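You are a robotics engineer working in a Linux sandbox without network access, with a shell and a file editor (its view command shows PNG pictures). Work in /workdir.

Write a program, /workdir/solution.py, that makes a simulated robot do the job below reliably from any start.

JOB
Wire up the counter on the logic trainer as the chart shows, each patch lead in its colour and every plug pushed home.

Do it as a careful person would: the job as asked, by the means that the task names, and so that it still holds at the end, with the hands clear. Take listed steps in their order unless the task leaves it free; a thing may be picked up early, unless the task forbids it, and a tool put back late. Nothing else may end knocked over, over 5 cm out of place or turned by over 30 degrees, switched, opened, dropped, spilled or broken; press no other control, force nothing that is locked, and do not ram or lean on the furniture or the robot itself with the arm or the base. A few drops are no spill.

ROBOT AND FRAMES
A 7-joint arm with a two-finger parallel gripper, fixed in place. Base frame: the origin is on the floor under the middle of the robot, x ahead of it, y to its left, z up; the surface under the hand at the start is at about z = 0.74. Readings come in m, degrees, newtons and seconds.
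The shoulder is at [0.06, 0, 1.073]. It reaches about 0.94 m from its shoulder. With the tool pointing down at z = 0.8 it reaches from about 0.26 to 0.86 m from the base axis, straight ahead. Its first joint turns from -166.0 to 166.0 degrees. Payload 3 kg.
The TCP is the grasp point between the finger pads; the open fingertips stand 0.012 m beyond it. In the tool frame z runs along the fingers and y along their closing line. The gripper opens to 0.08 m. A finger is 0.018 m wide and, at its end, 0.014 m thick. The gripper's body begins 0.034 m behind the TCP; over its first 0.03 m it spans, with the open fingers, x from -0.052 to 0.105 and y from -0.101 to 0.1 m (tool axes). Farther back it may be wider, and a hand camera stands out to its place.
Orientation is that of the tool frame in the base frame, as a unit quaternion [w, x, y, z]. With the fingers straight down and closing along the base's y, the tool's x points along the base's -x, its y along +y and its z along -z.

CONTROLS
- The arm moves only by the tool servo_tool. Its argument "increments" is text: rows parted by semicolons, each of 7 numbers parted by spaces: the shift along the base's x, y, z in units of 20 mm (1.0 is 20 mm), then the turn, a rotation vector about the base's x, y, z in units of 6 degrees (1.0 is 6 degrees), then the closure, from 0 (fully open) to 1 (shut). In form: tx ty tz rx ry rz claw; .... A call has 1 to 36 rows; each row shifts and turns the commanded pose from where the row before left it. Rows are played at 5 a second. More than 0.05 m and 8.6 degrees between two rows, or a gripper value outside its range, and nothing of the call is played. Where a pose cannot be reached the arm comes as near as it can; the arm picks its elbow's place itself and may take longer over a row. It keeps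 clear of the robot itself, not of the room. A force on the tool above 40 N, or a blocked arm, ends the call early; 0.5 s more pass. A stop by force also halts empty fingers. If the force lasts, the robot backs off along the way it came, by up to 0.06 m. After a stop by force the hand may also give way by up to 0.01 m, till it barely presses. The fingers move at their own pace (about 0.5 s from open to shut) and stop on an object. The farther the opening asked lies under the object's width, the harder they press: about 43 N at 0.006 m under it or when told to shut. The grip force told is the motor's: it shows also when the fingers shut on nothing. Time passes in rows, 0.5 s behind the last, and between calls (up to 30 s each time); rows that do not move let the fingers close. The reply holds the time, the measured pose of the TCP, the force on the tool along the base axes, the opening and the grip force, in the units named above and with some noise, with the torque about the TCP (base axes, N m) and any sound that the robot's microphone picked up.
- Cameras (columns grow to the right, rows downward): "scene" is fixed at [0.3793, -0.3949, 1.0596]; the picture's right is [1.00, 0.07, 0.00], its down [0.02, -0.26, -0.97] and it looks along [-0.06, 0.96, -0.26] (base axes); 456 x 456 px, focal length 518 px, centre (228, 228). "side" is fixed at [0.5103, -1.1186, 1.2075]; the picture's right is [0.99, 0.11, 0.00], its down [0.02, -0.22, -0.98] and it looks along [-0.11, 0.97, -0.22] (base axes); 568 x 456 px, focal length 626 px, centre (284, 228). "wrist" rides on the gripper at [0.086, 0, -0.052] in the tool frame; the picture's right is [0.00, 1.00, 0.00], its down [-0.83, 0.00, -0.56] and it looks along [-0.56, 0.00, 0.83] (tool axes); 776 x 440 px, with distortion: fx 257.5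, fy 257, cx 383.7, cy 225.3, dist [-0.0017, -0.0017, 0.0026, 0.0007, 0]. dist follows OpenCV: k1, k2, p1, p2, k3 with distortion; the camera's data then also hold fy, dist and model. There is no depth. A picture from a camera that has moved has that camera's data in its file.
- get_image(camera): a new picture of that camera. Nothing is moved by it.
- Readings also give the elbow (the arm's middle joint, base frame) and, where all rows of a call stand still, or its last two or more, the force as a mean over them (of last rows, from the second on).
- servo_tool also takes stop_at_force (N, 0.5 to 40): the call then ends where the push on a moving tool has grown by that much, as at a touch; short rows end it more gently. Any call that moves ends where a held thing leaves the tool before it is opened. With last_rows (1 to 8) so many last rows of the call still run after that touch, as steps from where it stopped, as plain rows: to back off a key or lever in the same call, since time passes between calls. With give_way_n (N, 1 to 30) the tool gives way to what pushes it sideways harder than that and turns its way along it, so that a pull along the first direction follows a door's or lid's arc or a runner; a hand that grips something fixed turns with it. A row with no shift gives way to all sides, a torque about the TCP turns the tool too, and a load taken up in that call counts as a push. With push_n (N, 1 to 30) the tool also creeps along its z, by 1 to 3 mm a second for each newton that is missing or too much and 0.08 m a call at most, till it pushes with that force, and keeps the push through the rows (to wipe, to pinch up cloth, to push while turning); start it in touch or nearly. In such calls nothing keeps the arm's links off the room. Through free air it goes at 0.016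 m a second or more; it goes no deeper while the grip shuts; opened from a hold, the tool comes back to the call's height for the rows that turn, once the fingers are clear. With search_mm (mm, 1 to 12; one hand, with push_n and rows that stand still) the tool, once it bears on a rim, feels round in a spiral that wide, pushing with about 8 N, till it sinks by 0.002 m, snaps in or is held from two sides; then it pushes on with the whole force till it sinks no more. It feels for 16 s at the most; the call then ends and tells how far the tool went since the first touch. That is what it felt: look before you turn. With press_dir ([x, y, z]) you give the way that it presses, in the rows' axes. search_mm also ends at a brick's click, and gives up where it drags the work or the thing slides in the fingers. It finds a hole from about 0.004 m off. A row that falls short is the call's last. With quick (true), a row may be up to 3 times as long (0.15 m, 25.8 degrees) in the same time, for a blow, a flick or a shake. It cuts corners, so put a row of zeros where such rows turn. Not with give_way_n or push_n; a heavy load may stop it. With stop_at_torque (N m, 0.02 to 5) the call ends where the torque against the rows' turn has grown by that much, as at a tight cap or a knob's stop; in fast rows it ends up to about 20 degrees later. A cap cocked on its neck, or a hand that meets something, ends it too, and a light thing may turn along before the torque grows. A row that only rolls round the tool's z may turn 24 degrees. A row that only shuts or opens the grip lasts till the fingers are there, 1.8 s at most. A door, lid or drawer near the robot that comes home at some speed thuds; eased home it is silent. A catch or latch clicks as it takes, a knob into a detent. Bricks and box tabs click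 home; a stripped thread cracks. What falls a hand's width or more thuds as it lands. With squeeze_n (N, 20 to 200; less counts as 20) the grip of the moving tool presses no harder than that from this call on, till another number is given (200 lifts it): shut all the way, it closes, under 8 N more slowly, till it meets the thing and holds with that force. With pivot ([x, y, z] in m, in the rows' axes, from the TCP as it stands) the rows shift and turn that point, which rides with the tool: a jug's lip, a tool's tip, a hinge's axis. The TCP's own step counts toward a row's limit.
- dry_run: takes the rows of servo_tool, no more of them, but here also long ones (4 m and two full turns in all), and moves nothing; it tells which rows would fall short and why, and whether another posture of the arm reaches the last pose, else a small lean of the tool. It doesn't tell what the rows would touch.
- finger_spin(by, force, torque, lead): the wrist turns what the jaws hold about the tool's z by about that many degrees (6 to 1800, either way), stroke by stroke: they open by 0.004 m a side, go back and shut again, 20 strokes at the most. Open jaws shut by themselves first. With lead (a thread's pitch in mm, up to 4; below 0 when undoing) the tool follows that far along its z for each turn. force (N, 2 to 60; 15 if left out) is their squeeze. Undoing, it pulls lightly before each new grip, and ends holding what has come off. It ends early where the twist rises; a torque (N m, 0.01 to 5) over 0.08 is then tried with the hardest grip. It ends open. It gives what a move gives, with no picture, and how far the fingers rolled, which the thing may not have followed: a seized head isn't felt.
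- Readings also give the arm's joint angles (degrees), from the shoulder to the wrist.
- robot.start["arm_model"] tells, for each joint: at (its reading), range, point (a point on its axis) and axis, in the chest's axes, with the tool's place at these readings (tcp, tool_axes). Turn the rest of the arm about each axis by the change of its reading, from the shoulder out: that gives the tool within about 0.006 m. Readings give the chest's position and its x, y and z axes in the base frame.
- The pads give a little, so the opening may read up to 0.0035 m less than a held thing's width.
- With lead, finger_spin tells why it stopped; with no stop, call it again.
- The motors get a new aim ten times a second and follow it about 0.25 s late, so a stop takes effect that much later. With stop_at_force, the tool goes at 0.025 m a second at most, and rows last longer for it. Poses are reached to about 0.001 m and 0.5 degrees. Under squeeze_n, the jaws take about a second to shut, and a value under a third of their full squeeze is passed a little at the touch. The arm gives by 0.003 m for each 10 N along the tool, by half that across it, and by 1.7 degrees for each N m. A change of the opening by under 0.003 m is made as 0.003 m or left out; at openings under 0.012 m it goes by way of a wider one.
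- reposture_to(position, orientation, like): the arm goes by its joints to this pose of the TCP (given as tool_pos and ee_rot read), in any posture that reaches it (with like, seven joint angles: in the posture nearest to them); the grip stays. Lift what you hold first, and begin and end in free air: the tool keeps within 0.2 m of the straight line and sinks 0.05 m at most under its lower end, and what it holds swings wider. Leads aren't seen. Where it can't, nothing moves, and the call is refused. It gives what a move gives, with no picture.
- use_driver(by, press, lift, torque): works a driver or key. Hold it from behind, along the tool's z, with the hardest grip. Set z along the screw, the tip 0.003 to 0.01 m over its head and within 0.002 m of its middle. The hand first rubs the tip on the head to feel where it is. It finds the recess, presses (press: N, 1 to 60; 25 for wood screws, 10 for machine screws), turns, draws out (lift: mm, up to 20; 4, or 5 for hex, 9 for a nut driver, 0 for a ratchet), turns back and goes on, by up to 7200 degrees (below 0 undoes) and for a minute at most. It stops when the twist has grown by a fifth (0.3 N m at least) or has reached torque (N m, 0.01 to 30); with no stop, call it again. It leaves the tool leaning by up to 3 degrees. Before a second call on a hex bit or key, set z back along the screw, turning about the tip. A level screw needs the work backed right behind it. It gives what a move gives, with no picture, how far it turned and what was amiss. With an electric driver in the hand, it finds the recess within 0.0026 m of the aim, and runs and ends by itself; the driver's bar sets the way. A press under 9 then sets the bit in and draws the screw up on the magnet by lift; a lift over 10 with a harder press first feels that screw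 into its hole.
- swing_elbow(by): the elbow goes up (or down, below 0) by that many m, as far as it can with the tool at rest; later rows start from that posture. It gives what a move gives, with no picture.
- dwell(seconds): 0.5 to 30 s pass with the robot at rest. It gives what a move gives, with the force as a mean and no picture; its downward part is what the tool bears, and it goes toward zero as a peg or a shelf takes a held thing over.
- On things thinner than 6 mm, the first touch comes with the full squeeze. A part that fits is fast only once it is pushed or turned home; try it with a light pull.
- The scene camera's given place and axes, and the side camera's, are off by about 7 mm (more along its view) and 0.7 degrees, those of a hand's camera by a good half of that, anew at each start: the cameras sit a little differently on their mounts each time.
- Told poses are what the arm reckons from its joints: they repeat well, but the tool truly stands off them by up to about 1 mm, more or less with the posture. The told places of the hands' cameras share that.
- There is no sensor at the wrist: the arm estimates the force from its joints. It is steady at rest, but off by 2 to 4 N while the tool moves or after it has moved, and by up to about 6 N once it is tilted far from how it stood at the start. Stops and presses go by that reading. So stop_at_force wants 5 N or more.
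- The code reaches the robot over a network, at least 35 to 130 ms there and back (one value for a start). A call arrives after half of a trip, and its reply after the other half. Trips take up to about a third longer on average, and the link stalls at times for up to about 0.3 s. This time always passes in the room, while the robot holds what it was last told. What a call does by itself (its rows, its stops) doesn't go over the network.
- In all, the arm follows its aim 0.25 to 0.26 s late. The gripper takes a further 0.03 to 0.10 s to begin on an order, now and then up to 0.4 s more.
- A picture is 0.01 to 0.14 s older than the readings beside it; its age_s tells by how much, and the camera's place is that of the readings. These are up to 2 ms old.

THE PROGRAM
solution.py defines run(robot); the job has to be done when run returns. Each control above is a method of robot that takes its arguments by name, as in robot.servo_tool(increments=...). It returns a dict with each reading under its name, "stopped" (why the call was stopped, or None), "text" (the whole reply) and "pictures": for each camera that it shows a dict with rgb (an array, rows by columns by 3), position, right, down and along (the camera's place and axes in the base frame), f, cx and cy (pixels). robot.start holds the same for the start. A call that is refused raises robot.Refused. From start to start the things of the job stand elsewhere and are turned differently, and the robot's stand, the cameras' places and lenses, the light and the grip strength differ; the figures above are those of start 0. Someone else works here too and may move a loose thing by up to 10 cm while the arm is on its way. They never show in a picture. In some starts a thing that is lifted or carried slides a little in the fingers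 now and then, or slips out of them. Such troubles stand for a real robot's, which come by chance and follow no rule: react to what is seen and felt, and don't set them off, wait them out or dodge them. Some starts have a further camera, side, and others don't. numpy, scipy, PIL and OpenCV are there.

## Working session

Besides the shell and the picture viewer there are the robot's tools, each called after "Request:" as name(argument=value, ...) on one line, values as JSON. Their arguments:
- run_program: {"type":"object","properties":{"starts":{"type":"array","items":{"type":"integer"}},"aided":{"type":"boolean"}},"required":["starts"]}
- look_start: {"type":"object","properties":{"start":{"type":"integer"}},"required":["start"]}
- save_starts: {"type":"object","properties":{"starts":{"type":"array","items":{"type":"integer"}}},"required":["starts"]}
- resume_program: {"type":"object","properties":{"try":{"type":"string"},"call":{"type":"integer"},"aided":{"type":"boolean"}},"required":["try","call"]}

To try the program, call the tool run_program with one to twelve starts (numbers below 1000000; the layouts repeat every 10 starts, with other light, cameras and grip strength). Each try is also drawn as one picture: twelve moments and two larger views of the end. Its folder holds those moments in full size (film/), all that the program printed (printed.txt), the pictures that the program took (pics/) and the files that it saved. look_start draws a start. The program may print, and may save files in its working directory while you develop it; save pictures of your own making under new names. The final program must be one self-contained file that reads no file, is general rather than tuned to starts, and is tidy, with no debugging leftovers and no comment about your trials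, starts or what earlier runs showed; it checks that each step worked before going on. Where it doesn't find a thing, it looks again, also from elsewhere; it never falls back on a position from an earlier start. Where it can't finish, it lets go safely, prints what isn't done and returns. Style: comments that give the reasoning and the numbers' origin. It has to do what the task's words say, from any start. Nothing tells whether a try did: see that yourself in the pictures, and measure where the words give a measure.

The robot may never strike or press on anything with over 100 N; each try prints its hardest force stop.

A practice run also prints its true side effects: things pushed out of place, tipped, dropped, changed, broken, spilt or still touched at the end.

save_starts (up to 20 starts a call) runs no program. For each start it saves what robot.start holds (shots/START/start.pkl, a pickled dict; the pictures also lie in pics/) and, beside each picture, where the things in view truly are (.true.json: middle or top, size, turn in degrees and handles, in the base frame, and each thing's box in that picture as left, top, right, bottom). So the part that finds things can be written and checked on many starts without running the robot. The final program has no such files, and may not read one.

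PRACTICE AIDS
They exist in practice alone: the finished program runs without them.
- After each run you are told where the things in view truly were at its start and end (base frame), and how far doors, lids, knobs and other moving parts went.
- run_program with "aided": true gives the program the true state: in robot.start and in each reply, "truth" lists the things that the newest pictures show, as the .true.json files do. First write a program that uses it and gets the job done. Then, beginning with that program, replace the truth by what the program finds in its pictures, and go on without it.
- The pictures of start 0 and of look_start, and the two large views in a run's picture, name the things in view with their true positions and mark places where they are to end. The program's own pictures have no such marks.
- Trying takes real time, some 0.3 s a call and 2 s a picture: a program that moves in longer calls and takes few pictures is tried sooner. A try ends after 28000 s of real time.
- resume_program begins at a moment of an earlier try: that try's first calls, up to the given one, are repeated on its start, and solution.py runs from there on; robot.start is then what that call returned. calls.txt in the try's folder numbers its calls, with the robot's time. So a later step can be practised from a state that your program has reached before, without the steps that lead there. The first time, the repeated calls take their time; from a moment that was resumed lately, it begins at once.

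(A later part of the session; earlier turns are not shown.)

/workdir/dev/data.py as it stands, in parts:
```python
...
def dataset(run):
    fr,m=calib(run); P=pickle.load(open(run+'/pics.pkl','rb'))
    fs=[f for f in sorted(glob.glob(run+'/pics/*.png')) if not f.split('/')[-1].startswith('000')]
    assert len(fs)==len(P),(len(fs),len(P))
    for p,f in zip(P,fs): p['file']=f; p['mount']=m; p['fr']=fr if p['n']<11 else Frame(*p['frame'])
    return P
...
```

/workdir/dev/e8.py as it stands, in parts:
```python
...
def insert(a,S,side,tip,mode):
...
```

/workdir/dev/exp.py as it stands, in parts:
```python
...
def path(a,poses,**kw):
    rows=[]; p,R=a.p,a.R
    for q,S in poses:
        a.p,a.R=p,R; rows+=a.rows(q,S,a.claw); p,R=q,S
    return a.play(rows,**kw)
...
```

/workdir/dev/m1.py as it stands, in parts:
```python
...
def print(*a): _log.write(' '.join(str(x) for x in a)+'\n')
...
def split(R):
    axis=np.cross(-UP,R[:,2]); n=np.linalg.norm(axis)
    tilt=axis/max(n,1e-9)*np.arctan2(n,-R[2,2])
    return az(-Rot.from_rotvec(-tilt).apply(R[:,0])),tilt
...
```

View /workdir/view/a.png

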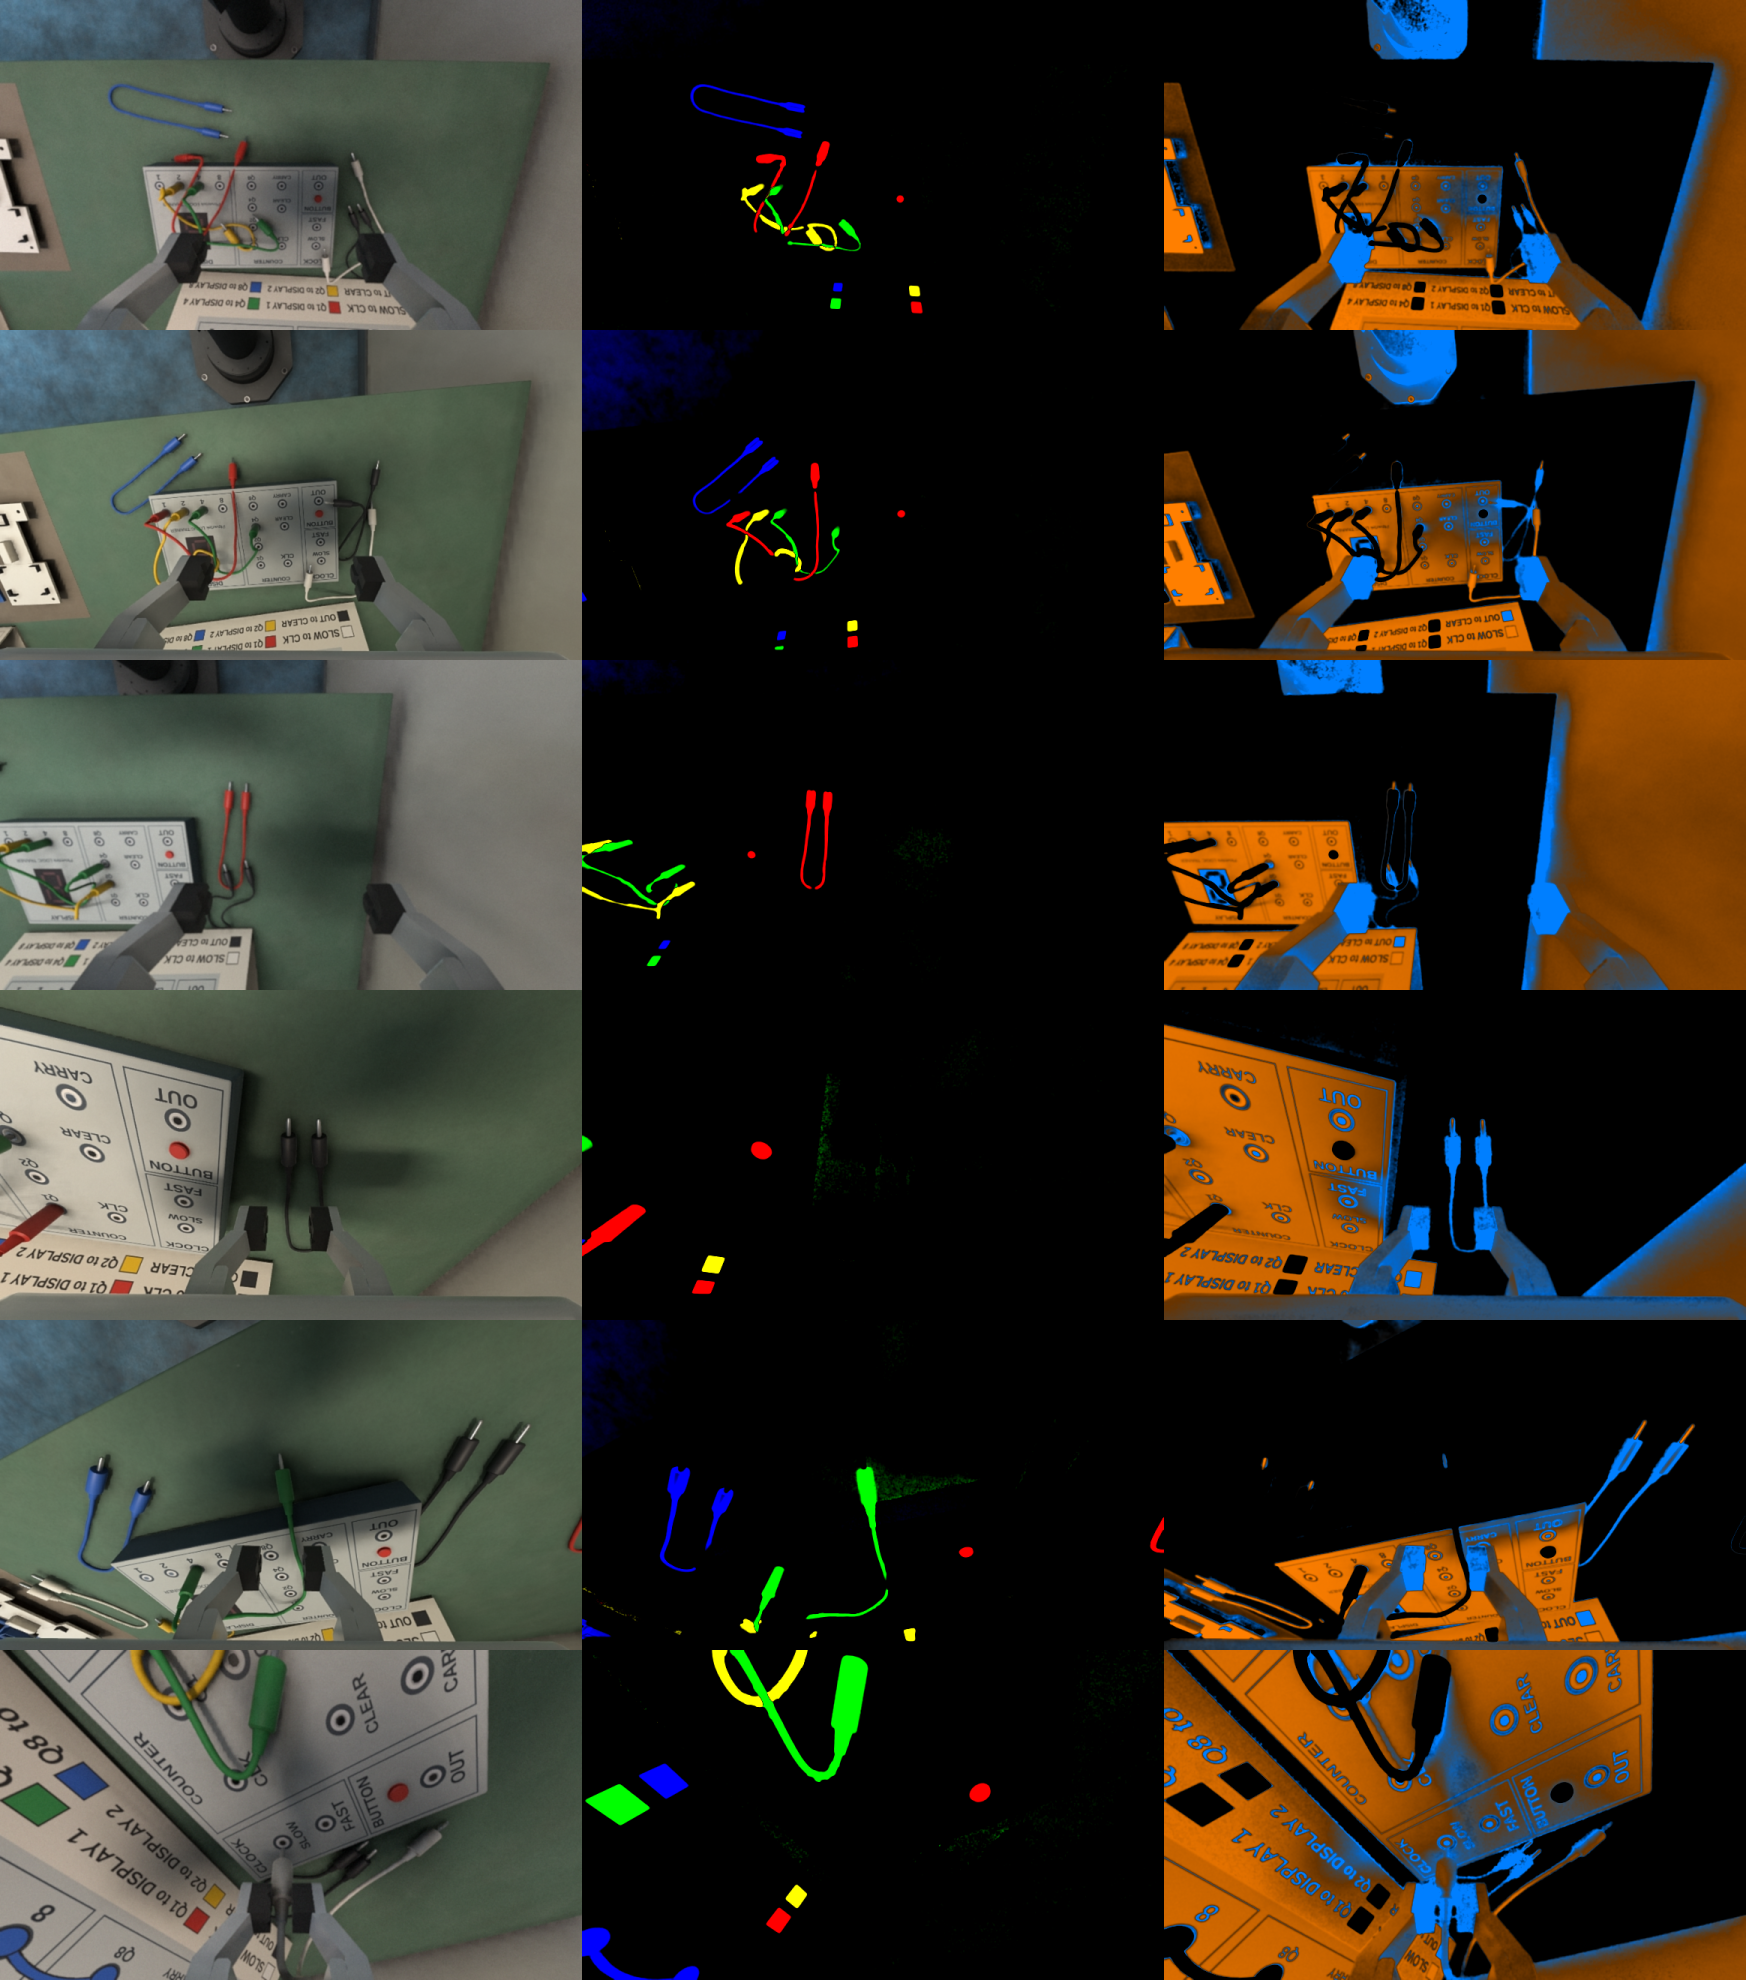

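```bash
cd /workdir; ls -la src dev; cat src/a_base.py
```

```text
dev:
total 100
drwxr-xr-x 2 agent agent 4096 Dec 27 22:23 .
drwxr-xr-x 9 agent agent 4096 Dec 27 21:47 ..
-rw-r--r-- 1 agent agent 3035 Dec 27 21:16 ba.py
-rw-r--r-- 1 agent agent 2166 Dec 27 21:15 base.py
-rw-r--r-- 1 agent agent 1272 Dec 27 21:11 cam.py
-rw-r--r-- 1 agent agent 1195 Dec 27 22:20 data.py
-rw-r--r-- 1 agent agent  882 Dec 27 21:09 e1.py
-rw-r--r-- 1 agent agent  860 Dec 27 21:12 e2.py
-rw-r--r-- 1 agent agent  549 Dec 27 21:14 e3.py
-rw-r--r-- 1 agent agent  797 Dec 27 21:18 e4.py
-rw-r--r-- 1 agent agent  633 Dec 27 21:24 e5.py
-rw-r--r-- 1 agent agent 2942 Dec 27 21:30 e6.py
-rw-r--r-- 1 agent agent 2491 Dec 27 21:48 e7.py
-rw-r--r-- 1 agent agent 4293 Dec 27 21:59 e8.py
-rw-r--r-- 1 agent agent 2445 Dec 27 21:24 exp.py
-rw-r--r-- 1 agent agent 2020 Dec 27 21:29 lay.py
-rw-r--r-- 1 agent agent 4266 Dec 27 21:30 m1.py
-rw-r--r-- 1 agent agent  659 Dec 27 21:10 mont.py
-rw-r--r-- 1 agent agent  304 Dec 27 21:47 t1.py
-rw-r--r-- 1 agent agent 1099 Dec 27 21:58 t2.py
-rw-r--r-- 1 agent agent  495 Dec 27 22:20 t3.py
-rw-r--r-- 1 agent agent 1063 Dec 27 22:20 t4.py
-rw-r--r-- 1 agent agent  862 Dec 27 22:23 t5.py

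src:
total 32
drwxr-xr-x 2 agent agent  4096 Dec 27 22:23 .
drwxr-xr-x 9 agent agent  4096 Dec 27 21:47 ..
-rw-r--r-- 1 agent agent 12160 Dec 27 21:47 a_base.py
-rw-r--r-- 1 agent agent  1656 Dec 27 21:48 b_cal.py
-rw-r--r-- 1 agent agent  1169 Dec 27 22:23 c_see.py
-rw-r--r-- 1 agent agent  2491 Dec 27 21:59 x_dbg.py
import cv2
import numpy as np
from scipy.optimize import least_squares
from scipy.spatial.transform import Rotation

# Lengths are in mm and angles in degrees. Once the trainer is found, all places are in its frame:
# origin in the middle of the panel, x to the right, y towards the chart, z up from the panel's face.
UP = np.array([0.0, 0.0, 1.0])

# The trainer, measured in calibrated pictures of its panel.
SOCKETS = {'SLOW': (-112, 45), 'FAST': (-112, 12), 'OUT': (-112, -55), 'CLK': (-58, 45),
           'CLEAR': (-58, -19), 'CARRY': (-58, -55), 'Q1': (-14, 45), 'Q2': (-14, 12),
           'Q4': (-14, -21), 'Q8': (-14, -55), '8': (32, -55), '4': (61, -55), '2': (90, -55),
           '1': (119, -55)}
SOCKETS = {name: np.array([x, y, 0.0]) for name, (x, y) in SOCKETS.items()}
HALF = np.array([140.0, 85.0])      # half the case's length and depth
TABLE = -34.0                       # the table top lies the case's height under the panel
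SHOULDER = np.array([60.0, 0.0, 0.0])   # foot of the first joint's axis, base frame


class Trouble(Exception):
    """A step did not work; the caller looks again and starts the step over."""


def unit(v):
    return v / np.maximum(np.linalg.norm(v, axis=-1, keepdims=True), 1e-9)


def azimuth(v):
    return np.degrees(np.arctan2(v[1], v[0]))


def wrap(angle):
    return (angle + 180) % 360 - 180


def level(angle):
    """The level unit vector of that azimuth."""
    return np.array([np.cos(np.radians(angle)), np.sin(np.radians(angle)), 0.0])


def turn(vector):
    """The rotation matrix of a rotation vector in degrees."""
    return Rotation.from_rotvec(vector, degrees=True).as_matrix()


def hand(side, lean=0.0):
    """Axes of a hand that points down, with its camera (+x) at the azimuth side. A positive lean
    swings the fingers towards that azimuth, which lifts the camera."""
    x = level(side)
    y = np.cross(-UP, x)
    return turn(y * lean) @ np.column_stack([x, y, -UP])


def side_and_tilt(axes):
    """Splits the hand's axes into the azimuth of its camera and a tilt (a rotation vector)."""
    pivot = np.cross(-UP, axes[:, 2])
    tilt = unit(pivot) * np.degrees(np.arctan2(np.linalg.norm(pivot), -axes[2, 2]))
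    return azimuth(turn(-tilt) @ axes[:, 0]), tilt


class Frame:
    """A level frame, given by its origin and its yaw in the base frame."""

    def __init__(self, origin=(0, 0, 0), yaw=0.0):
        self.origin, self.yaw, self.axes = np.array(origin, float), yaw, turn(UP * yaw)

    def to_base(self, points):
        return self.origin + points @ self.axes.T

    def from_base(self, points):
        return (points - self.origin) @ self.axes


class Arm:
    """Moves the tool, and tells its readings, in a frame of choice."""

    def __init__(self, robot):
        self.robot, self.reading, self.frame = robot, robot.start, Frame()
        self.opening = 80.0
        self.heard = ''

    @property
    def place(self):
        return self.frame.from_base(np.array(self.reading['tool_pos']) * 1000)

    @property
    def axes(self):
        w, x, y, z = self.reading['ee_rot']
        return self.frame.axes.T @ Rotation.from_quat([x, y, z, w]).as_matrix()

    @property
    def force(self):
        return np.array(self.reading['ft_force']) @ self.frame.axes

    @property
    def width(self):
        return self.reading['width'] * 1000

    def bearing(self, place):
        """Azimuth of a place as seen from the shoulder, base frame."""
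        return azimuth(self.frame.to_base(place) - SHOULDER)

    def wrist_angle(self, place, side, near=-45.0):
        """The last joint's angle with the elbow straight up. Its range is -209..119, so of the
        equal angles the one nearest to -45 is best; the elbow's swing bridges the 32 degree gap."""
        return near + wrap(self.bearing(place) - (side + self.frame.yaw + 180) - near)

    def play(self, steps, **options):
        """Plays (shift, rotation vector) steps; tells whether they all ran."""
        rows = [' '.join(f'{v:.4f}' for v in (*(self.frame.axes @ shift / 20),
                                              *(self.frame.axes @ spin / 6), 1 - self.opening / 80))
                for shift, spin in steps]
        for first in range(0, len(rows), 36):
            self.reading = self.robot.servo_tool(increments=';'.join(rows[first:first + 36]), **options)
            self.heard += str(self.reading.get('heard') or '')
            if self.reading['stopped']:
                return False
        return True

    def follow(self, poses, speed=150.0, **options):
        """Goes through (place, axes) poses in straight lines, rolling the way the wrist allows."""
        place, axes = self.place, self.axes
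        side, tilt = side_and_tilt(axes)
        wrist = self.wrist_angle(place, side, self.reading['joint angles'][6])
        steps = []
        for goal, goal_axes in poses:
            goal_side, goal_tilt = side_and_tilt(goal_axes)
            small = abs(wrap(goal_side - side)) < 20
            goal_wrist = self.wrist_angle(goal, goal_side, wrist if small else -45.0)
            roll = wrap(self.bearing(goal) - self.bearing(place)) - (goal_wrist - wrist)
            # A row lasts 0.2 s and may turn by 8.6 degrees.
            count = int(max(np.linalg.norm(goal - place) / (0.2 * speed),
                            np.hypot(roll, np.linalg.norm(goal_tilt - tilt)) / 8)) + 1
            for share in np.arange(1, count + 1) / count:
                then = turn(tilt + (goal_tilt - tilt) * share) @ hand(side + roll * share)
                steps.append(((goal - place) / count,
                              Rotation.from_matrix(then @ axes.T).as_rotvec(degrees=True)))
                axes = then
            place, side, tilt, wrist = goal, goal_side, goal_tilt, goal_wrist
        return self.play(steps, **options)

    def move(self, place, axes=None, speed=150.0, **options):
        return self.follow([(np.array(place, float), self.axes if axes is None else axes)], speed, **options)

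    def shift(self, by, speed=100.0, **options):
        """Shifts the commanded pose, which under a load lies ahead of the measured one."""
        count = int(np.linalg.norm(by) / (0.2 * speed)) + 1
        return self.play([(np.array(by) / count, np.zeros(3))] * count, **options)

    def grip(self, opening, **options):
        self.opening = opening
        self.shift(np.zeros(3), **options)

    def reposture(self, place, axes):
        """Goes to a pose with the elbow straight up; rolling the tool in rows lets it wander."""
        x, y, z, w = Rotation.from_matrix(self.frame.axes @ axes).as_quat()
        like = [self.bearing(place), 10, 0, 120, 0, 50, self.wrist_angle(place, side_and_tilt(axes)[0])]
        try:
            self.reading = self.robot.reposture_to(position=(self.frame.to_base(place) / 1000).tolist(),
                                                   orientation=[w, x, y, z], like=[float(a) for a in like])
        except self.robot.Refused:
            self.move(place, axes)


class View:
    """A picture with its camera's pose in a frame. The mount is the camera's error on the hand:
    a shift and a rotation vector in the camera's own axes."""

    def __init__(self, picture, frame=Frame(), mount=np.zeros(6)):
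        self.picture, self.rgb = picture, picture['rgb']
        left, _, right = np.linalg.svd([picture['right'], picture['down'], picture['along']])
        told = left @ right
        self.place = frame.from_base(np.array(picture['position']) * 1000 + mount[:3] @ told)
        self.axes = turn(mount[3:]) @ told @ frame.axes
        self.focal = np.array([picture['f'], picture.get('fy', picture['f'])])
        self.centre = np.array([picture['cx'], picture['cy']])
        self.dist = np.array(picture.get('dist', np.zeros(5)), float)

    def project(self, points):
        seen = (points - self.place) @ self.axes.T
        flat = np.clip(seen[..., :2] / np.maximum(seen[..., 2:], 1e-3), -3, 3)
        x, y = flat[..., 0], flat[..., 1]
        k1, k2, p1, p2, _ = self.dist
        r2 = x * x + y * y
        gain = 1 + k1 * r2 + k2 * r2 * r2
        return np.stack([x * gain + 2 * p1 * x * y + p2 * (r2 + 2 * x * x),
                         y * gain + 2 * p2 * x * y + p1 * (r2 + 2 * y * y)], -1) * self.focal + self.centre

    def sample(self, image, points):
        """The image's values at a (rows, columns, 3) array of points; zero outside the picture."""
        return cv2.remap(image, self.project(points).astype(np.float32), None, cv2.INTER_LINEAR)


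def grid(middle, count, step):
    """Level square grid of points, count steps to each side; x runs along the rows."""
    ticks = np.arange(-count, count + 1) * step
    return middle + np.stack([*np.meshgrid(ticks, ticks), np.zeros((len(ticks), len(ticks)))], -1)


def ring_scores(view, middle, count, step):
    """How well a socket's printed ring (6.2 mm in radius) fits at each point of a level grid."""
    margin = int(9 / step)
    radius = np.linalg.norm(grid(np.zeros(3), margin, step), axis=-1)
    ring = -np.exp(-((radius - 6.2) / 1.2) ** 2).astype(np.float32)
    mask = ((radius > 3.6) & (radius < 8.8)).astype(np.float32)
    plan = view.sample(view.rgb.mean(2, dtype=np.float32), grid(middle, count + margin, step))
    scores = cv2.matchTemplate(plan, ring, cv2.TM_CCOEFF_NORMED, mask=mask)
    return np.where(np.abs(scores) <= 1, scores, 0)


def locate_ring(view, near, reach):
    """The middle of the socket ring within reach of a place, or None."""
    step = 0.25
    count = int(reach / step)
    scores = ring_scores(view, near, count, step)
    row, column = np.unravel_index(scores.argmax(), scores.shape)
    if scores[row, column] < 0.7 or not (0 < row < 2 * count and 0 < column < 2 * count):
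        return None
    peak = [(a - c) / (2 * (a + c - 2 * b) - 1e-9) for a, b, c in
            (scores[row, column - 1:column + 2], scores[row - 1:row + 2, column])]
    return near + step * np.array([column - count + peak[0], row - count + peak[1], 0])


def spot_trainer(view, height):
    """Searches a picture for the pattern of the sockets; gives its mean fit and the panel's frame."""
    middle = np.r_[view.place[:2] + view.axes[2, :2] * 250, height]
    reach, rim = 400, 135          # mm searched to each side; the farthest socket from the middle
    scores = cv2.dilate(np.maximum(ring_scores(view, middle, reach + rim, 1.0), 0) ** 2, np.ones((5, 5)))
    size = 2 * reach + 1
    pattern = np.array(list(SOCKETS.values()))
    best = (0.0, Frame())
    for yaw in np.arange(0, 360, 1.5):
        corners = np.round(pattern @ turn(UP * yaw).T).astype(int)[:, :2] + rim
        total = sum(scores[y:y + size, x:x + size] for x, y in corners)
        row, column = np.unravel_index(total.argmax(), total.shape)
        if total[row, column] / len(pattern) > best[0]:
            best = (total[row, column] / len(pattern), Frame(middle + [column - reach, row - reach, 0], wrap(yaw)))
    return best


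def adjust(pictures, frame, mount, reaches):
    """Fits the panel's frame and the camera's mount to the socket rings in the pictures."""
    for reach in reaches:
        sightings = []
        for picture in pictures:
            view = View(picture, frame, mount)
            pairs = [(socket, locate_ring(view, socket, reach)) for socket in SOCKETS.values()]
            pairs = np.array([pair for pair in pairs if pair[1] is not None])
            if len(pairs):
                sightings.append((picture, pairs[:, 0], view.project(pairs[:, 1])))
        if sum(len(sockets) for _, sockets, _ in sightings) < 5 * len(pictures):
            raise Trouble('too few sockets are seen')

        def errors(x):
            # The weak pull on the mount keeps it sane while there are few views.
            return np.concatenate([(View(picture, Frame(x[:3], x[3]), x[4:]).project(sockets) - pixels).ravel()
                                   for picture, sockets, pixels in sightings] + [x[4:] * [.1, .1, .1, .5, .5, .5]])

        x = least_squares(errors, np.r_[frame.origin, frame.yaw, mount], loss='soft_l1', f_scale=0.5).x
        frame, mount = Frame(x[:3], x[3]), x[4:]
    return frame, mount
```

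```bash
cd /workdir; cat src/b_cal.py src/c_see.py src/x_dbg.py; cat dev/e8.py; cat dev/data.py dev/mont.py
```

```text
def take(arm, mount=np.zeros(6)):
    return View(arm.robot.get_image(camera='wrist')['pictures']['wrist'], arm.frame, mount)


def find_trainer(arm):
    """Sets the arm's frame on the trainer's panel; gives the wrist camera's mount."""
    height = 740 - TABLE
    picture, first = arm.robot.start['pictures']['wrist'], arm.bearing(arm.place)
    for swing in (0, -30, 30, -60, 60, None):
        # A glimpse of a few sockets is followed up from above, where a true find fits by over 0.4.
        fit, frame = spot_trainer(View(picture), height)
        if fit > 0.12 and abs(wrap(frame.yaw + 90 - azimuth(frame.origin - SHOULDER))) < 75:
            arm.frame = frame
            arm.reposture(np.array([0, -60, 280]), hand(-90, 20))
            picture = take(arm).picture
            fit, arm.frame = spot_trainer(View(picture), height)
            if fit > 0.4:
                break
        arm.frame = Frame()
        if swing is None:
            raise Trouble('the trainer is not found')
        arm.reposture(SHOULDER + 450 * level(first + swing) + 1080 * UP, hand(first + swing + 180, 10))
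        picture = take(arm).picture
    # Rolling the hand tells the camera's sideways error from the panel's place; leaning it and
    # changing the height tell the rest.
    pictures, mount = [picture], np.zeros(6)
    for place, side, lean in (((0, -50, 110), -90, 25), ((20, 10, 90), -130, 0),
                              ((-40, -10, 90), 0, 0), ((0, -80, 100), 90, 0)):
        arm.move(place, hand(side, lean))
        pictures.append(take(arm).picture)
    arm.frame, mount = adjust(pictures, arm.frame, mount, (10, 5, 2.5))
    return mount


# Log colour ratios (red / green, blue / green) of the leads against the panel's white.
TINTS = {'red': (1.0, -0.1), 'yellow': (0.22, -0.95), 'green': (-0.53, -0.44), 'blue': (-0.43, 0.59)}
NEUTRAL = np.array([0.03, -0.02])


def ramp(value, low, high):
    return np.clip((value - low) / (high - low), 0, 1)


def likeness(rgb, white, colour):
    """For each pixel, from 0 to 1, how much it looks like a lead of that colour."""
    smooth = (cv2.GaussianBlur(rgb.astype(np.float32), (0, 0), 0.7) + 6) / np.float32(white + 6)
    tint = np.log(smooth[..., ::2] / smooth[..., 1:2])
    light = np.log(smooth.mean(2))
    if colour in TINTS:
        hue = unit(np.array(TINTS[colour]))
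        along, across = tint @ hue, np.abs(tint @ [hue[1], -hue[0]])
        # The mat has the green lead's hue at 0.21, a third of its strength.
        like = ramp(along, 0.27, 0.55) * ramp(across / np.maximum(along, 0.1), 0.6, 0.35)
    else:
        grey = ramp(np.linalg.norm(cv2.GaussianBlur(tint, (0, 0), 0.7) - NEUTRAL, axis=2), 0.19, 0.07)
        like = grey * (ramp(light, -0.6, 0.5) if colour == 'white' else ramp(light, -0.15, -0.7))
    return like.astype(np.float32)

import time, pickle
_log=open('log.txt','w',buffering=1)
def log(*a): _log.write(' '.join(str(np.round(x,1).tolist() if isinstance(x,np.ndarray) else (round(float(x),2) if isinstance(x,(float,np.floating)) else x)) for x in a)+'\n')
_SKIP=('text','truth','pictures','time_s','tool_pos','ee_rot','ft_force','torque','width','grasp_force','joint angles','elbow','chest position','chest axes',"joints allow a turn about the tool's z of",'mean force','stops so far')
class Spy:
    def __init__(s,r): s.r=r; s.start=r.start; s.Refused=r.Refused; s.arm=None; s.truth=[]; s.n=0; s.pics=[]; s.tag=''; s.t0=time.time()
    def __getattr__(s,name):
        f=getattr(s.r,name)
        def call(**kw):
            s.n+=1; o=f(**kw); s.truth=o.get('truth',s.truth)
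            if name=='get_image' and s.arm:
                p=o['pictures'][kw['camera']]
                s.pics.append(dict(n=s.n,tag=s.tag,cam=kw['camera'],position=list(p['position']),truth=[t for t in o.get('truth',[]) if 'plug' in t['name']],frame=(s.arm.frame.origin,s.arm.frame.yaw),place=s.arm.place,axes=s.arm.axes,width=s.arm.width))
                pickle.dump(s.pics,open('pics.pkl','wb'))
            if 'tool_pos' in o and s.arm:
                old=s.arm.reading; s.arm.reading=o; sd,tl=side_and_tilt(s.arm.axes)
                log(' ',s.n,name[:4],o['time_s'],s.arm.place,round(sd),round(np.linalg.norm(tl)),'F',s.arm.force,'w',s.arm.width,'q',np.round(o['joint angles']).astype(int).tolist(),f'{time.time()-s.t0:.0f}s',{k:v for k,v in kw.items() if k not in('increments','position','orientation','like')} or '',{k:str(v)[:150] for k,v in o.items() if k not in _SKIP and v} or '')
                s.arm.reading=old
            return o
        return call
def true_plugs(arm,col):
    out=[]
    for t in arm.robot.truth:
        if t['name']==col+' patch plug':
            y,ti=np.radians(t['yaw']),np.radians(t.get('tilt',0))
            out.append((arm.frame.from_base(np.array(t['centre'])*1000),np.array([np.sin(y)*np.sin(ti),-np.cos(y)*np.sin(ti),-np.cos(ti)])@arm.frame.axes))
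    return out
def inhand(a,col,tag=''):
    ps=true_plugs(a,col)
    if not ps: log('##',tag,'not seen'); return
    c,d=min(ps,key=lambda q:np.linalg.norm(q[0]-a.place))
    cl=a.axes.T@(c-a.place); dl=a.axes.T@d
    log('##',tag,'c',cl,'beta',np.degrees(np.arctan2(dl[0],dl[2])),'gam',np.degrees(np.arcsin(dl[1])),'|',[(np.round(c,1).tolist(),round(azimuth(d)),round(np.degrees(np.arcsin(-d[2])))) for c,d in ps])
    return cl,dl

def snap(a,tag,cam='wrist'):
    a.robot.tag=(COL,tag); return a.robot.get_image(camera=cam)
def pick(a,c,d):
    R=hand(azimuth(d)); G=c-13*d; g=G-R@[-1,0,3]; g[2]=max(g[2],TABLE+13.5)
    a.opening=24; a.reposture(g+UP*110+R[:,1]*50,R); snap(a,'side'); a.move(g+UP*60,R); snap(a,'over')
    a.move(g+UP*8,R,80); a.move(g,R,20); a.grip(0,squeeze_n=20)
    return a.axes.T@(G-a.place),np.degrees(np.arctan2((a.axes.T@d)[0],(a.axes.T@d)[2]))
def pivot(a,W,side,G,b0):
    e=level(side); t0=-max(0,b0-69); L=38; ps=[]
    for k in np.linspace(0,1,18):
        ph=np.radians((b0+t0)*(1-k)); late=max(0,2*k-1); R=hand(side,t0*(1-late))
        tip=W+e*(1.0-3.0*late**2)+UP*(-12+6*late)
        ps.append((tip-L*(e*np.sin(ph)-UP*np.cos(ph))-R@(G*[1,0,1]),R))
    pre=ps[0][0]-e*12; pre[2]=70
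    a.move(pre,ps[0][1]); a.move(ps[0][0]-e*5,ps[0][1],80); snap(a,'wall'); inhand(a,COL,'start')
    a.follow(ps,30); inhand(a,COL,'pivoted'); tip=a.axes.T@(W-2*e-a.place); log('## tip x by wall',tip[0],'G',G)
    a.follow([(a.place-e*5,a.axes),(a.place-e*5+UP*50,a.axes)],80); a.grip(0,squeeze_n=200)
    return np.array([tip[0],0,G[2]+38])
def insert(a,S,side,tip,mode):
    R=hand(side); P=S-R@tip
    a.move(P+UP*45,R); a.move(P+UP*8,R,60); snap(a,'hover'); cl,dl=inhand(a,COL,'hover'); log('## tip est',tip,'true',cl+25*dl,'off',a.place+a.axes@(cl+25*dl)-S)
    a.move(P+UP*2,R,30); a.heard=''
    a.move(P-UP*6,R,10,stop_at_force=8); snap(a,'in'); inhand(a,COL,'in')
    if a.place[2]>P[2]-3:
        a.play([(np.zeros(3),np.zeros(3))]*3,push_n=10,search_mm=4,press_dir=[0,0,-1]); inhand(a,COL,'searched')
    if mode==0:
        a.play([(np.zeros(3),np.zeros(3))]*10,push_n=22,give_way_n=2,press_dir=[0,0,-1]); inhand(a,COL,'pushed '+a.heard)
    if 'snap' not in a.heard:
        if mode==0: a.shift(UP*np.clip(a.force[2]*0.4,0,10),40)
        h=a.place[2]-P[2]+14
        a.grip(18); a.move(S+UP*(h+18),R,30); inhand(a,COL,'open'); a.grip(0); snap(a,'regrip'); inhand(a,COL,'regrip')
        a.shift(-UP*(h+9),15); inhand(a,COL,'pushed2 '+a.heard)
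    a.shift(UP*np.clip(a.force[2]*0.4,0,10),40); snap(a,'home')
    a.grip(18); a.shift(UP*30,60); a.shift(UP*110); snap(a,'up'); inhand(a,COL,'up'); snap(a,'up','scene')
def run(robot):
    global COL
    COL=''; robot=Spy(robot); a=robot.arm=Arm(robot); mount=find_trainer(a)
    log('## frame',a.frame.origin,a.frame.yaw,'mount',(mount*10))
    for i,(COL,s1,s2,x0,sd1,sd2) in enumerate([('green','4','Q4',0,0,-90),('blue','8','Q8',0,0,-60),('yellow','2','Q2',200,0,-90),('red','1','Q1',-220,0,-90),('black','OUT','CLEAR',-200,0,-90),('white','SLOW','CLK',200,-30,-90)]):
        for k,s in enumerate((s1,s2)):
            log('## =====',COL,s); S=SOCKETS[s]; x=x0 if k==0 else S[0]*0.5
            if k: x=SOCKETS[s1][0]-40
            a.opening=80; a.reposture(np.array([x-90,-80,190]),hand(-90,20)); snap(a,'survey'); ps=true_plugs(a,COL)
            a.move([x+90,-80,190],hand(-90,20)); snap(a,'survey'); ps=true_plugs(a,COL) or ps
            ps=[p for p in ps if k==0 or np.linalg.norm(p[0]-SOCKETS[s1]-11*UP)>9]
            if not ps: log('## none'); break
            c,d=max(ps,key=lambda p:np.cross(p[1],p[0]-np.mean([q[0] for q in ps],0))[2]); log('## take',c,azimuth(d),np.degrees(np.arcsin(-d[2])))
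            if abs(c[0])<140+20 and abs(c[1])<85+20: log('## too near'); break
            G,b=pick(a,c,d); a.shift(UP*70); snap(a,'picked'); inhand(a,COL,'picked'); log('## G',G,b)
            if a.width<9: break
            if k==0:
                W,side=((-140,-25,0),0) if c[0]<-150 else ((140,-15,0),180) if c[0]>150 and c[1]>-110 else ((np.clip(c[0],-75,-75) if i>0 else -60,-85,0),90)
                if COL in('yellow','white'): W,side=(140,-15,0),180
            else: W,side=((-140,-25,0),0) if COL in('black','white') else ((140,-10,0),180) if COL in('yellow','red') else ((105,-85,0),90)
            tip=pivot(a,np.array(W,float),side,G,b); snap(a,'upright')
            if k==0:
                spot=S+(np.array([-40,-50,0]) if COL!='white' else np.array([-60,-60,0]))
                a.move(np.r_[a.place[:2],250]); a.move(spot+UP*260,hand(sd1)); snap(a,'hang','scene'); inhand(a,COL,'hang')
                a.move(spot+UP*170,hand(sd1),100); inhand(a,COL,'lay')
            insert(a,S,sd2 if k else sd1,tip,(i+k)%2)
import sys,glob,json,pickle,re; sys.path.insert(0,'/workdir/src')
from a_base import *
def load(png):
    c=json.load(open(png[:-4]+'.json')); c['rgb']=cv2.imread(png)[:,:,::-1].copy(); return c
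def calib(run):
    L=[l for l in open(run+'/log.txt') if l.startswith('## frame')][0]
    v=[float(x) for x in re.findall(r'-?\d+\.?\d*',L)]
    return Frame(v[:3],v[3]),np.array(v[4:10])/10
def dataset(run):
    fr,m=calib(run); P=pickle.load(open(run+'/pics.pkl','rb'))
    fs=[f for f in sorted(glob.glob(run+'/pics/*.png')) if not f.split('/')[-1].startswith('000')]
    assert len(fs)==len(P),(len(fs),len(P))
    for p,f in zip(P,fs): p['file']=f; p['mount']=m; p['fr']=fr if p['n']<11 else Frame(*p['frame'])
    return P
def view(p,V=View): return V(load(p['file']),p['fr'],p['mount'] if p['cam']=='wrist' else np.zeros(6))
def truths(p,col=None):
    out=[]
    for t in p['truth']:
        if col is None or t['name'].startswith(col):
            y,ti=np.radians(t['yaw']),np.radians(t.get('tilt',0))
            out.append((t['name'].split()[0],p['fr'].from_base(np.array(t['centre'])*1000),np.array([np.sin(y)*np.sin(ti),-np.cos(y)*np.sin(ti),-np.cos(ti)])@p['fr'].axes))
    return out
import sys,cv2,numpy as np
# mont.py out cols scale files...
out,cols,sc=sys.argv[1],int(sys.argv[2]),float(sys.argv[3])
ims=[]
for f in sys.argv[4:]:
    im=cv2.imread(f); im=cv2.resize(im,None,fx=sc,fy=sc,interpolation=cv2.INTER_CUBIC if sc>1 else cv2.INTER_AREA)
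    cv2.putText(im,f.split('/')[-1][:-4],(3,14),0,0.45,(0,255,255),1); ims.append(im)
h=max(i.shape[0] for i in ims); w=max(i.shape[1] for i in ims)
ims=[cv2.copyMakeBorder(i,0,h-i.shape[0],0,w-i.shape[1],0) for i in ims]
while len(ims)%cols: ims.append(np.zeros((h,w,3),np.uint8))
cv2.imwrite('/workdir/view/'+out+'.png',np.vstack([np.hstack(ims[i:i+cols]) for i in range(0,len(ims),cols)]))
```

View /workdir/start0/pics/000_wrist.png

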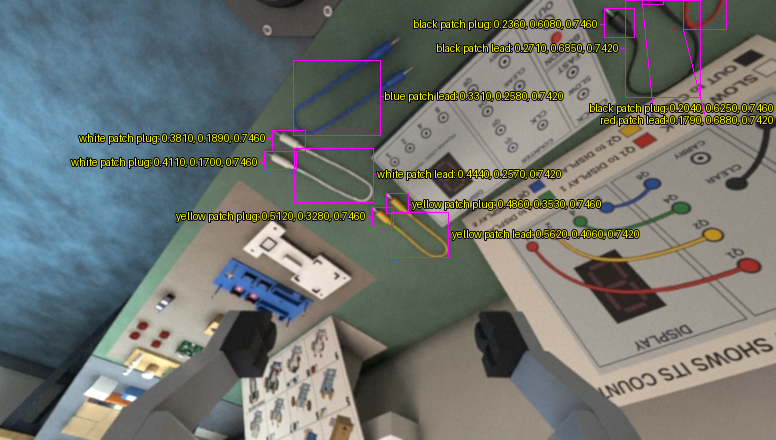

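```bash
cd /workdir; ls runs; ls runs/010_start0 runs/010_start0/pics | head -100; cat > /tmp/l.py <<'E'
import sys; sys.path.insert(0,'/workdir/dev')
from data import *
for r in ['runs/010_start0']:
    P=dataset(r)
    for p in P: print(p['file'].split('/')[-1],p['tag'],np.round(p['place']),round(p['width'],1))
E
python3 /tmp/l.py | head -60
```

```text
002_start0
003_start0
004_start0
004_start10
005_start0
005_start10
006_start0
007_start0
008_start0
009_start0
009_start2
009_start4
009_start7
010_start0
010_start15
010_start2
010_start9
runs/010_start0:
calls.txt
film
film.png
log.txt
pics
pics.pkl
printed.txt
solution.py

runs/010_start0/pics:
000_scene.json
000_scene.png
000_side.json
000_side.png
000_wrist.json
000_wrist.png
002_wrist.json
002_wrist.png
004_wrist.json
004_wrist.png
007_wrist.json
007_wrist.png
009_wrist.json
009_wrist.png
012_wrist.json
012_wrist.png
015_wrist.json
015_wrist.png
017_wrist.json
017_wrist.png
019_wrist.json
019_wrist.png
022_wrist.json
022_wrist.png
028_wrist.json
028_wrist.png
031_wrist.json
031_wrist.png
036_wrist.json
036_wrist.png
040_scene.json
040_scene.png
044_wrist.json
044_wrist.png
048_wrist.json
048_wrist.png
053_wrist.json
053_wrist.png
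058_wrist.json
058_wrist.png
059_scene.json
059_scene.png
061_wrist.json
061_wrist.png
064_wrist.json
064_wrist.png
066_wrist.json
066_wrist.png
068_wrist.json
068_wrist.png
074_wrist.json
074_wrist.png
078_wrist.json
078_wrist.png
083_wrist.json
083_wrist.png
087_wrist.json
087_wrist.png
090_wrist.json
090_wrist.png
095_wrist.json
095_wrist.png
098_wrist.json
098_wrist.png
103_wrist.json
103_wrist.png
104_scene.json
104_scene.png
106_wrist.json
106_wrist.png
108_wrist.json
108_wrist.png
110_wrist.json
110_wrist.png
113_wrist.json
113_wrist.png
115_wrist.json
115_wrist.png
117_wrist.json
117_wrist.png
123_wrist.json
123_wrist.png
126_wrist.json
126_wrist.png
131_wrist.json
131_wrist.png
135_scene.json
135_scene.png
139_wrist.json
002_wrist.png  [ -1. -60. 279.] 80.0
004_wrist.png  [  1. -50. 111.] 80.0
007_wrist.png  [20. 11. 91.] 80.0
009_wrist.png  [-40. -10.  90.] 80.0
012_wrist.png  [  1. -79. 100.] 80.0
015_wrist.png ('green', 'survey') [-90. -80. 190.] 80.0
017_wrist.png ('green', 'survey') [ 91. -80. 190.] 80.0
019_wrist.png ('green', 'side') [-118. -187.   90.] 80.0
022_wrist.png ('green', 'over') [-136. -141.   39.] 23.7
028_wrist.png ('green', 'picked') [-137. -141.   49.] 11.1
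031_wrist.png ('green', 'wall') [ -60. -120.    8.] 11.1
036_wrist.png ('green', 'upright') [-60. -92.  89.] 10.3
040_scene.png ('green', 'hang') [  21. -106.  260.] 10.1
044_wrist.png ('green', 'hover') [ 61. -56.  53.] 10.3
048_wrist.png ('green', 'in') [ 63. -54.  46.] 10.1
053_wrist.png ('green', 'home') [ 61. -55.  32.] 10.3
058_wrist.png ('green', 'up') [ 62. -57. 171.] 18.3
059_scene.png ('green', 'up') [ 62. -57. 171.] 18.3
061_wrist.png ('green', 'survey') [-70. -80. 190.] 18.3
064_wrist.png ('green', 'survey') [112. -81. 190.] 79.6
066_wrist.png ('green', 'side') [ -46. -145.   92.] 79.6
068_wrist.png ('green', 'over') [   4. -139.   42.] 24.3
074_wrist.png ('green', 'picked') [   4. -139.   52.] 11.1
078_wrist.png ('green', 'wall') [ 105. -124.    5.] 11.1
083_wrist.png ('green', 'upright') [105. -92.  86.] 11.1
087_wrist.png ('green', 'hover') [-13. -21.  50.] 11.1
090_wrist.png ('green', 'in') [-14. -20.  37.] 11.1
095_wrist.png ('green', 'regrip') [-14. -22.  27.] 11.1
098_wrist.png ('green', 'home') [-15. -20.  23.] 11.2
103_wrist.png ('green', 'up') [-13. -22. 158.] 18.2
104_scene.png ('green', 'up') [-13. -22. 158.] 18.2
106_wrist.png ('blue', 'survey') [-90. -80. 190.] 18.2
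108_wrist.png ('blue', 'survey') [ 90. -81. 190.] 80.0
110_wrist.png ('yellow', 'survey') [110. -80. 190.] 80.0
113_wrist.png ('yellow', 'survey') [290. -80. 190.] 80.0
115_wrist.png ('yellow', 'side') [158.  22.  89.] 80.0
117_wrist.png ('yellow', 'over') [207.  22.  40.] 24.2
123_wrist.png ('yellow', 'picked') [208.  21.  50.] 10.9
126_wrist.png ('yellow', 'wall') [176. -15.   7.] 10.9
131_wrist.png ('yellow', 'upright') [145. -16.  89.] 10.5
135_scene.png ('yellow', 'hang') [  49. -105.  259.] 10.5
139_wrist.png ('yellow', 'hover') [ 93. -55.  54.] 10.5
142_wrist.png ('yellow', 'in') [ 93. -55.  40.] 10.5
146_wrist.png ('yellow', 'home') [ 92. -55.  32.] 10.5
150_wrist.png ('yellow', 'up') [ 93. -57. 173.] 17.5
151_scene.png ('yellow', 'up') [ 93. -57. 173.] 17.5
153_wrist.png ('yellow', 'survey') [-40. -80. 190.] 17.5
155_wrist.png ('yellow', 'survey') [140. -80. 190.] 80.0
157_wrist.png ('yellow', 'side') [ 148. -102.  102.] 80.0
160_wrist.png ('yellow', 'over') [157. -53.  53.] 24.1
165_wrist.png ('yellow', 'picked') [158. -54.  62.] 10.9
169_wrist.png ('yellow', 'wall') [174. -11.  10.] 11.1
173_wrist.png ('yellow', 'upright') [146. -10.  84.] 10.8
177_wrist.png ('yellow', 'hover') [-14.  13.  48.] 10.8
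180_wrist.png ('yellow', 'in') [-14.  13.  37.] 10.8
184_wrist.png ('yellow', 'regrip') [-14.  12.  26.] 0.0
188_wrist.png ('yellow', 'home') [-13.  13.  25.] 0.0
192_wrist.png ('yellow', 'up') [-13.  13. 165.] 17.9
193_scene.png ('yellow', 'up') [-13.  13. 165.] 17.9
195_wrist.png ('red', 'survey') [-310.  -79.  190.] 17.9
```

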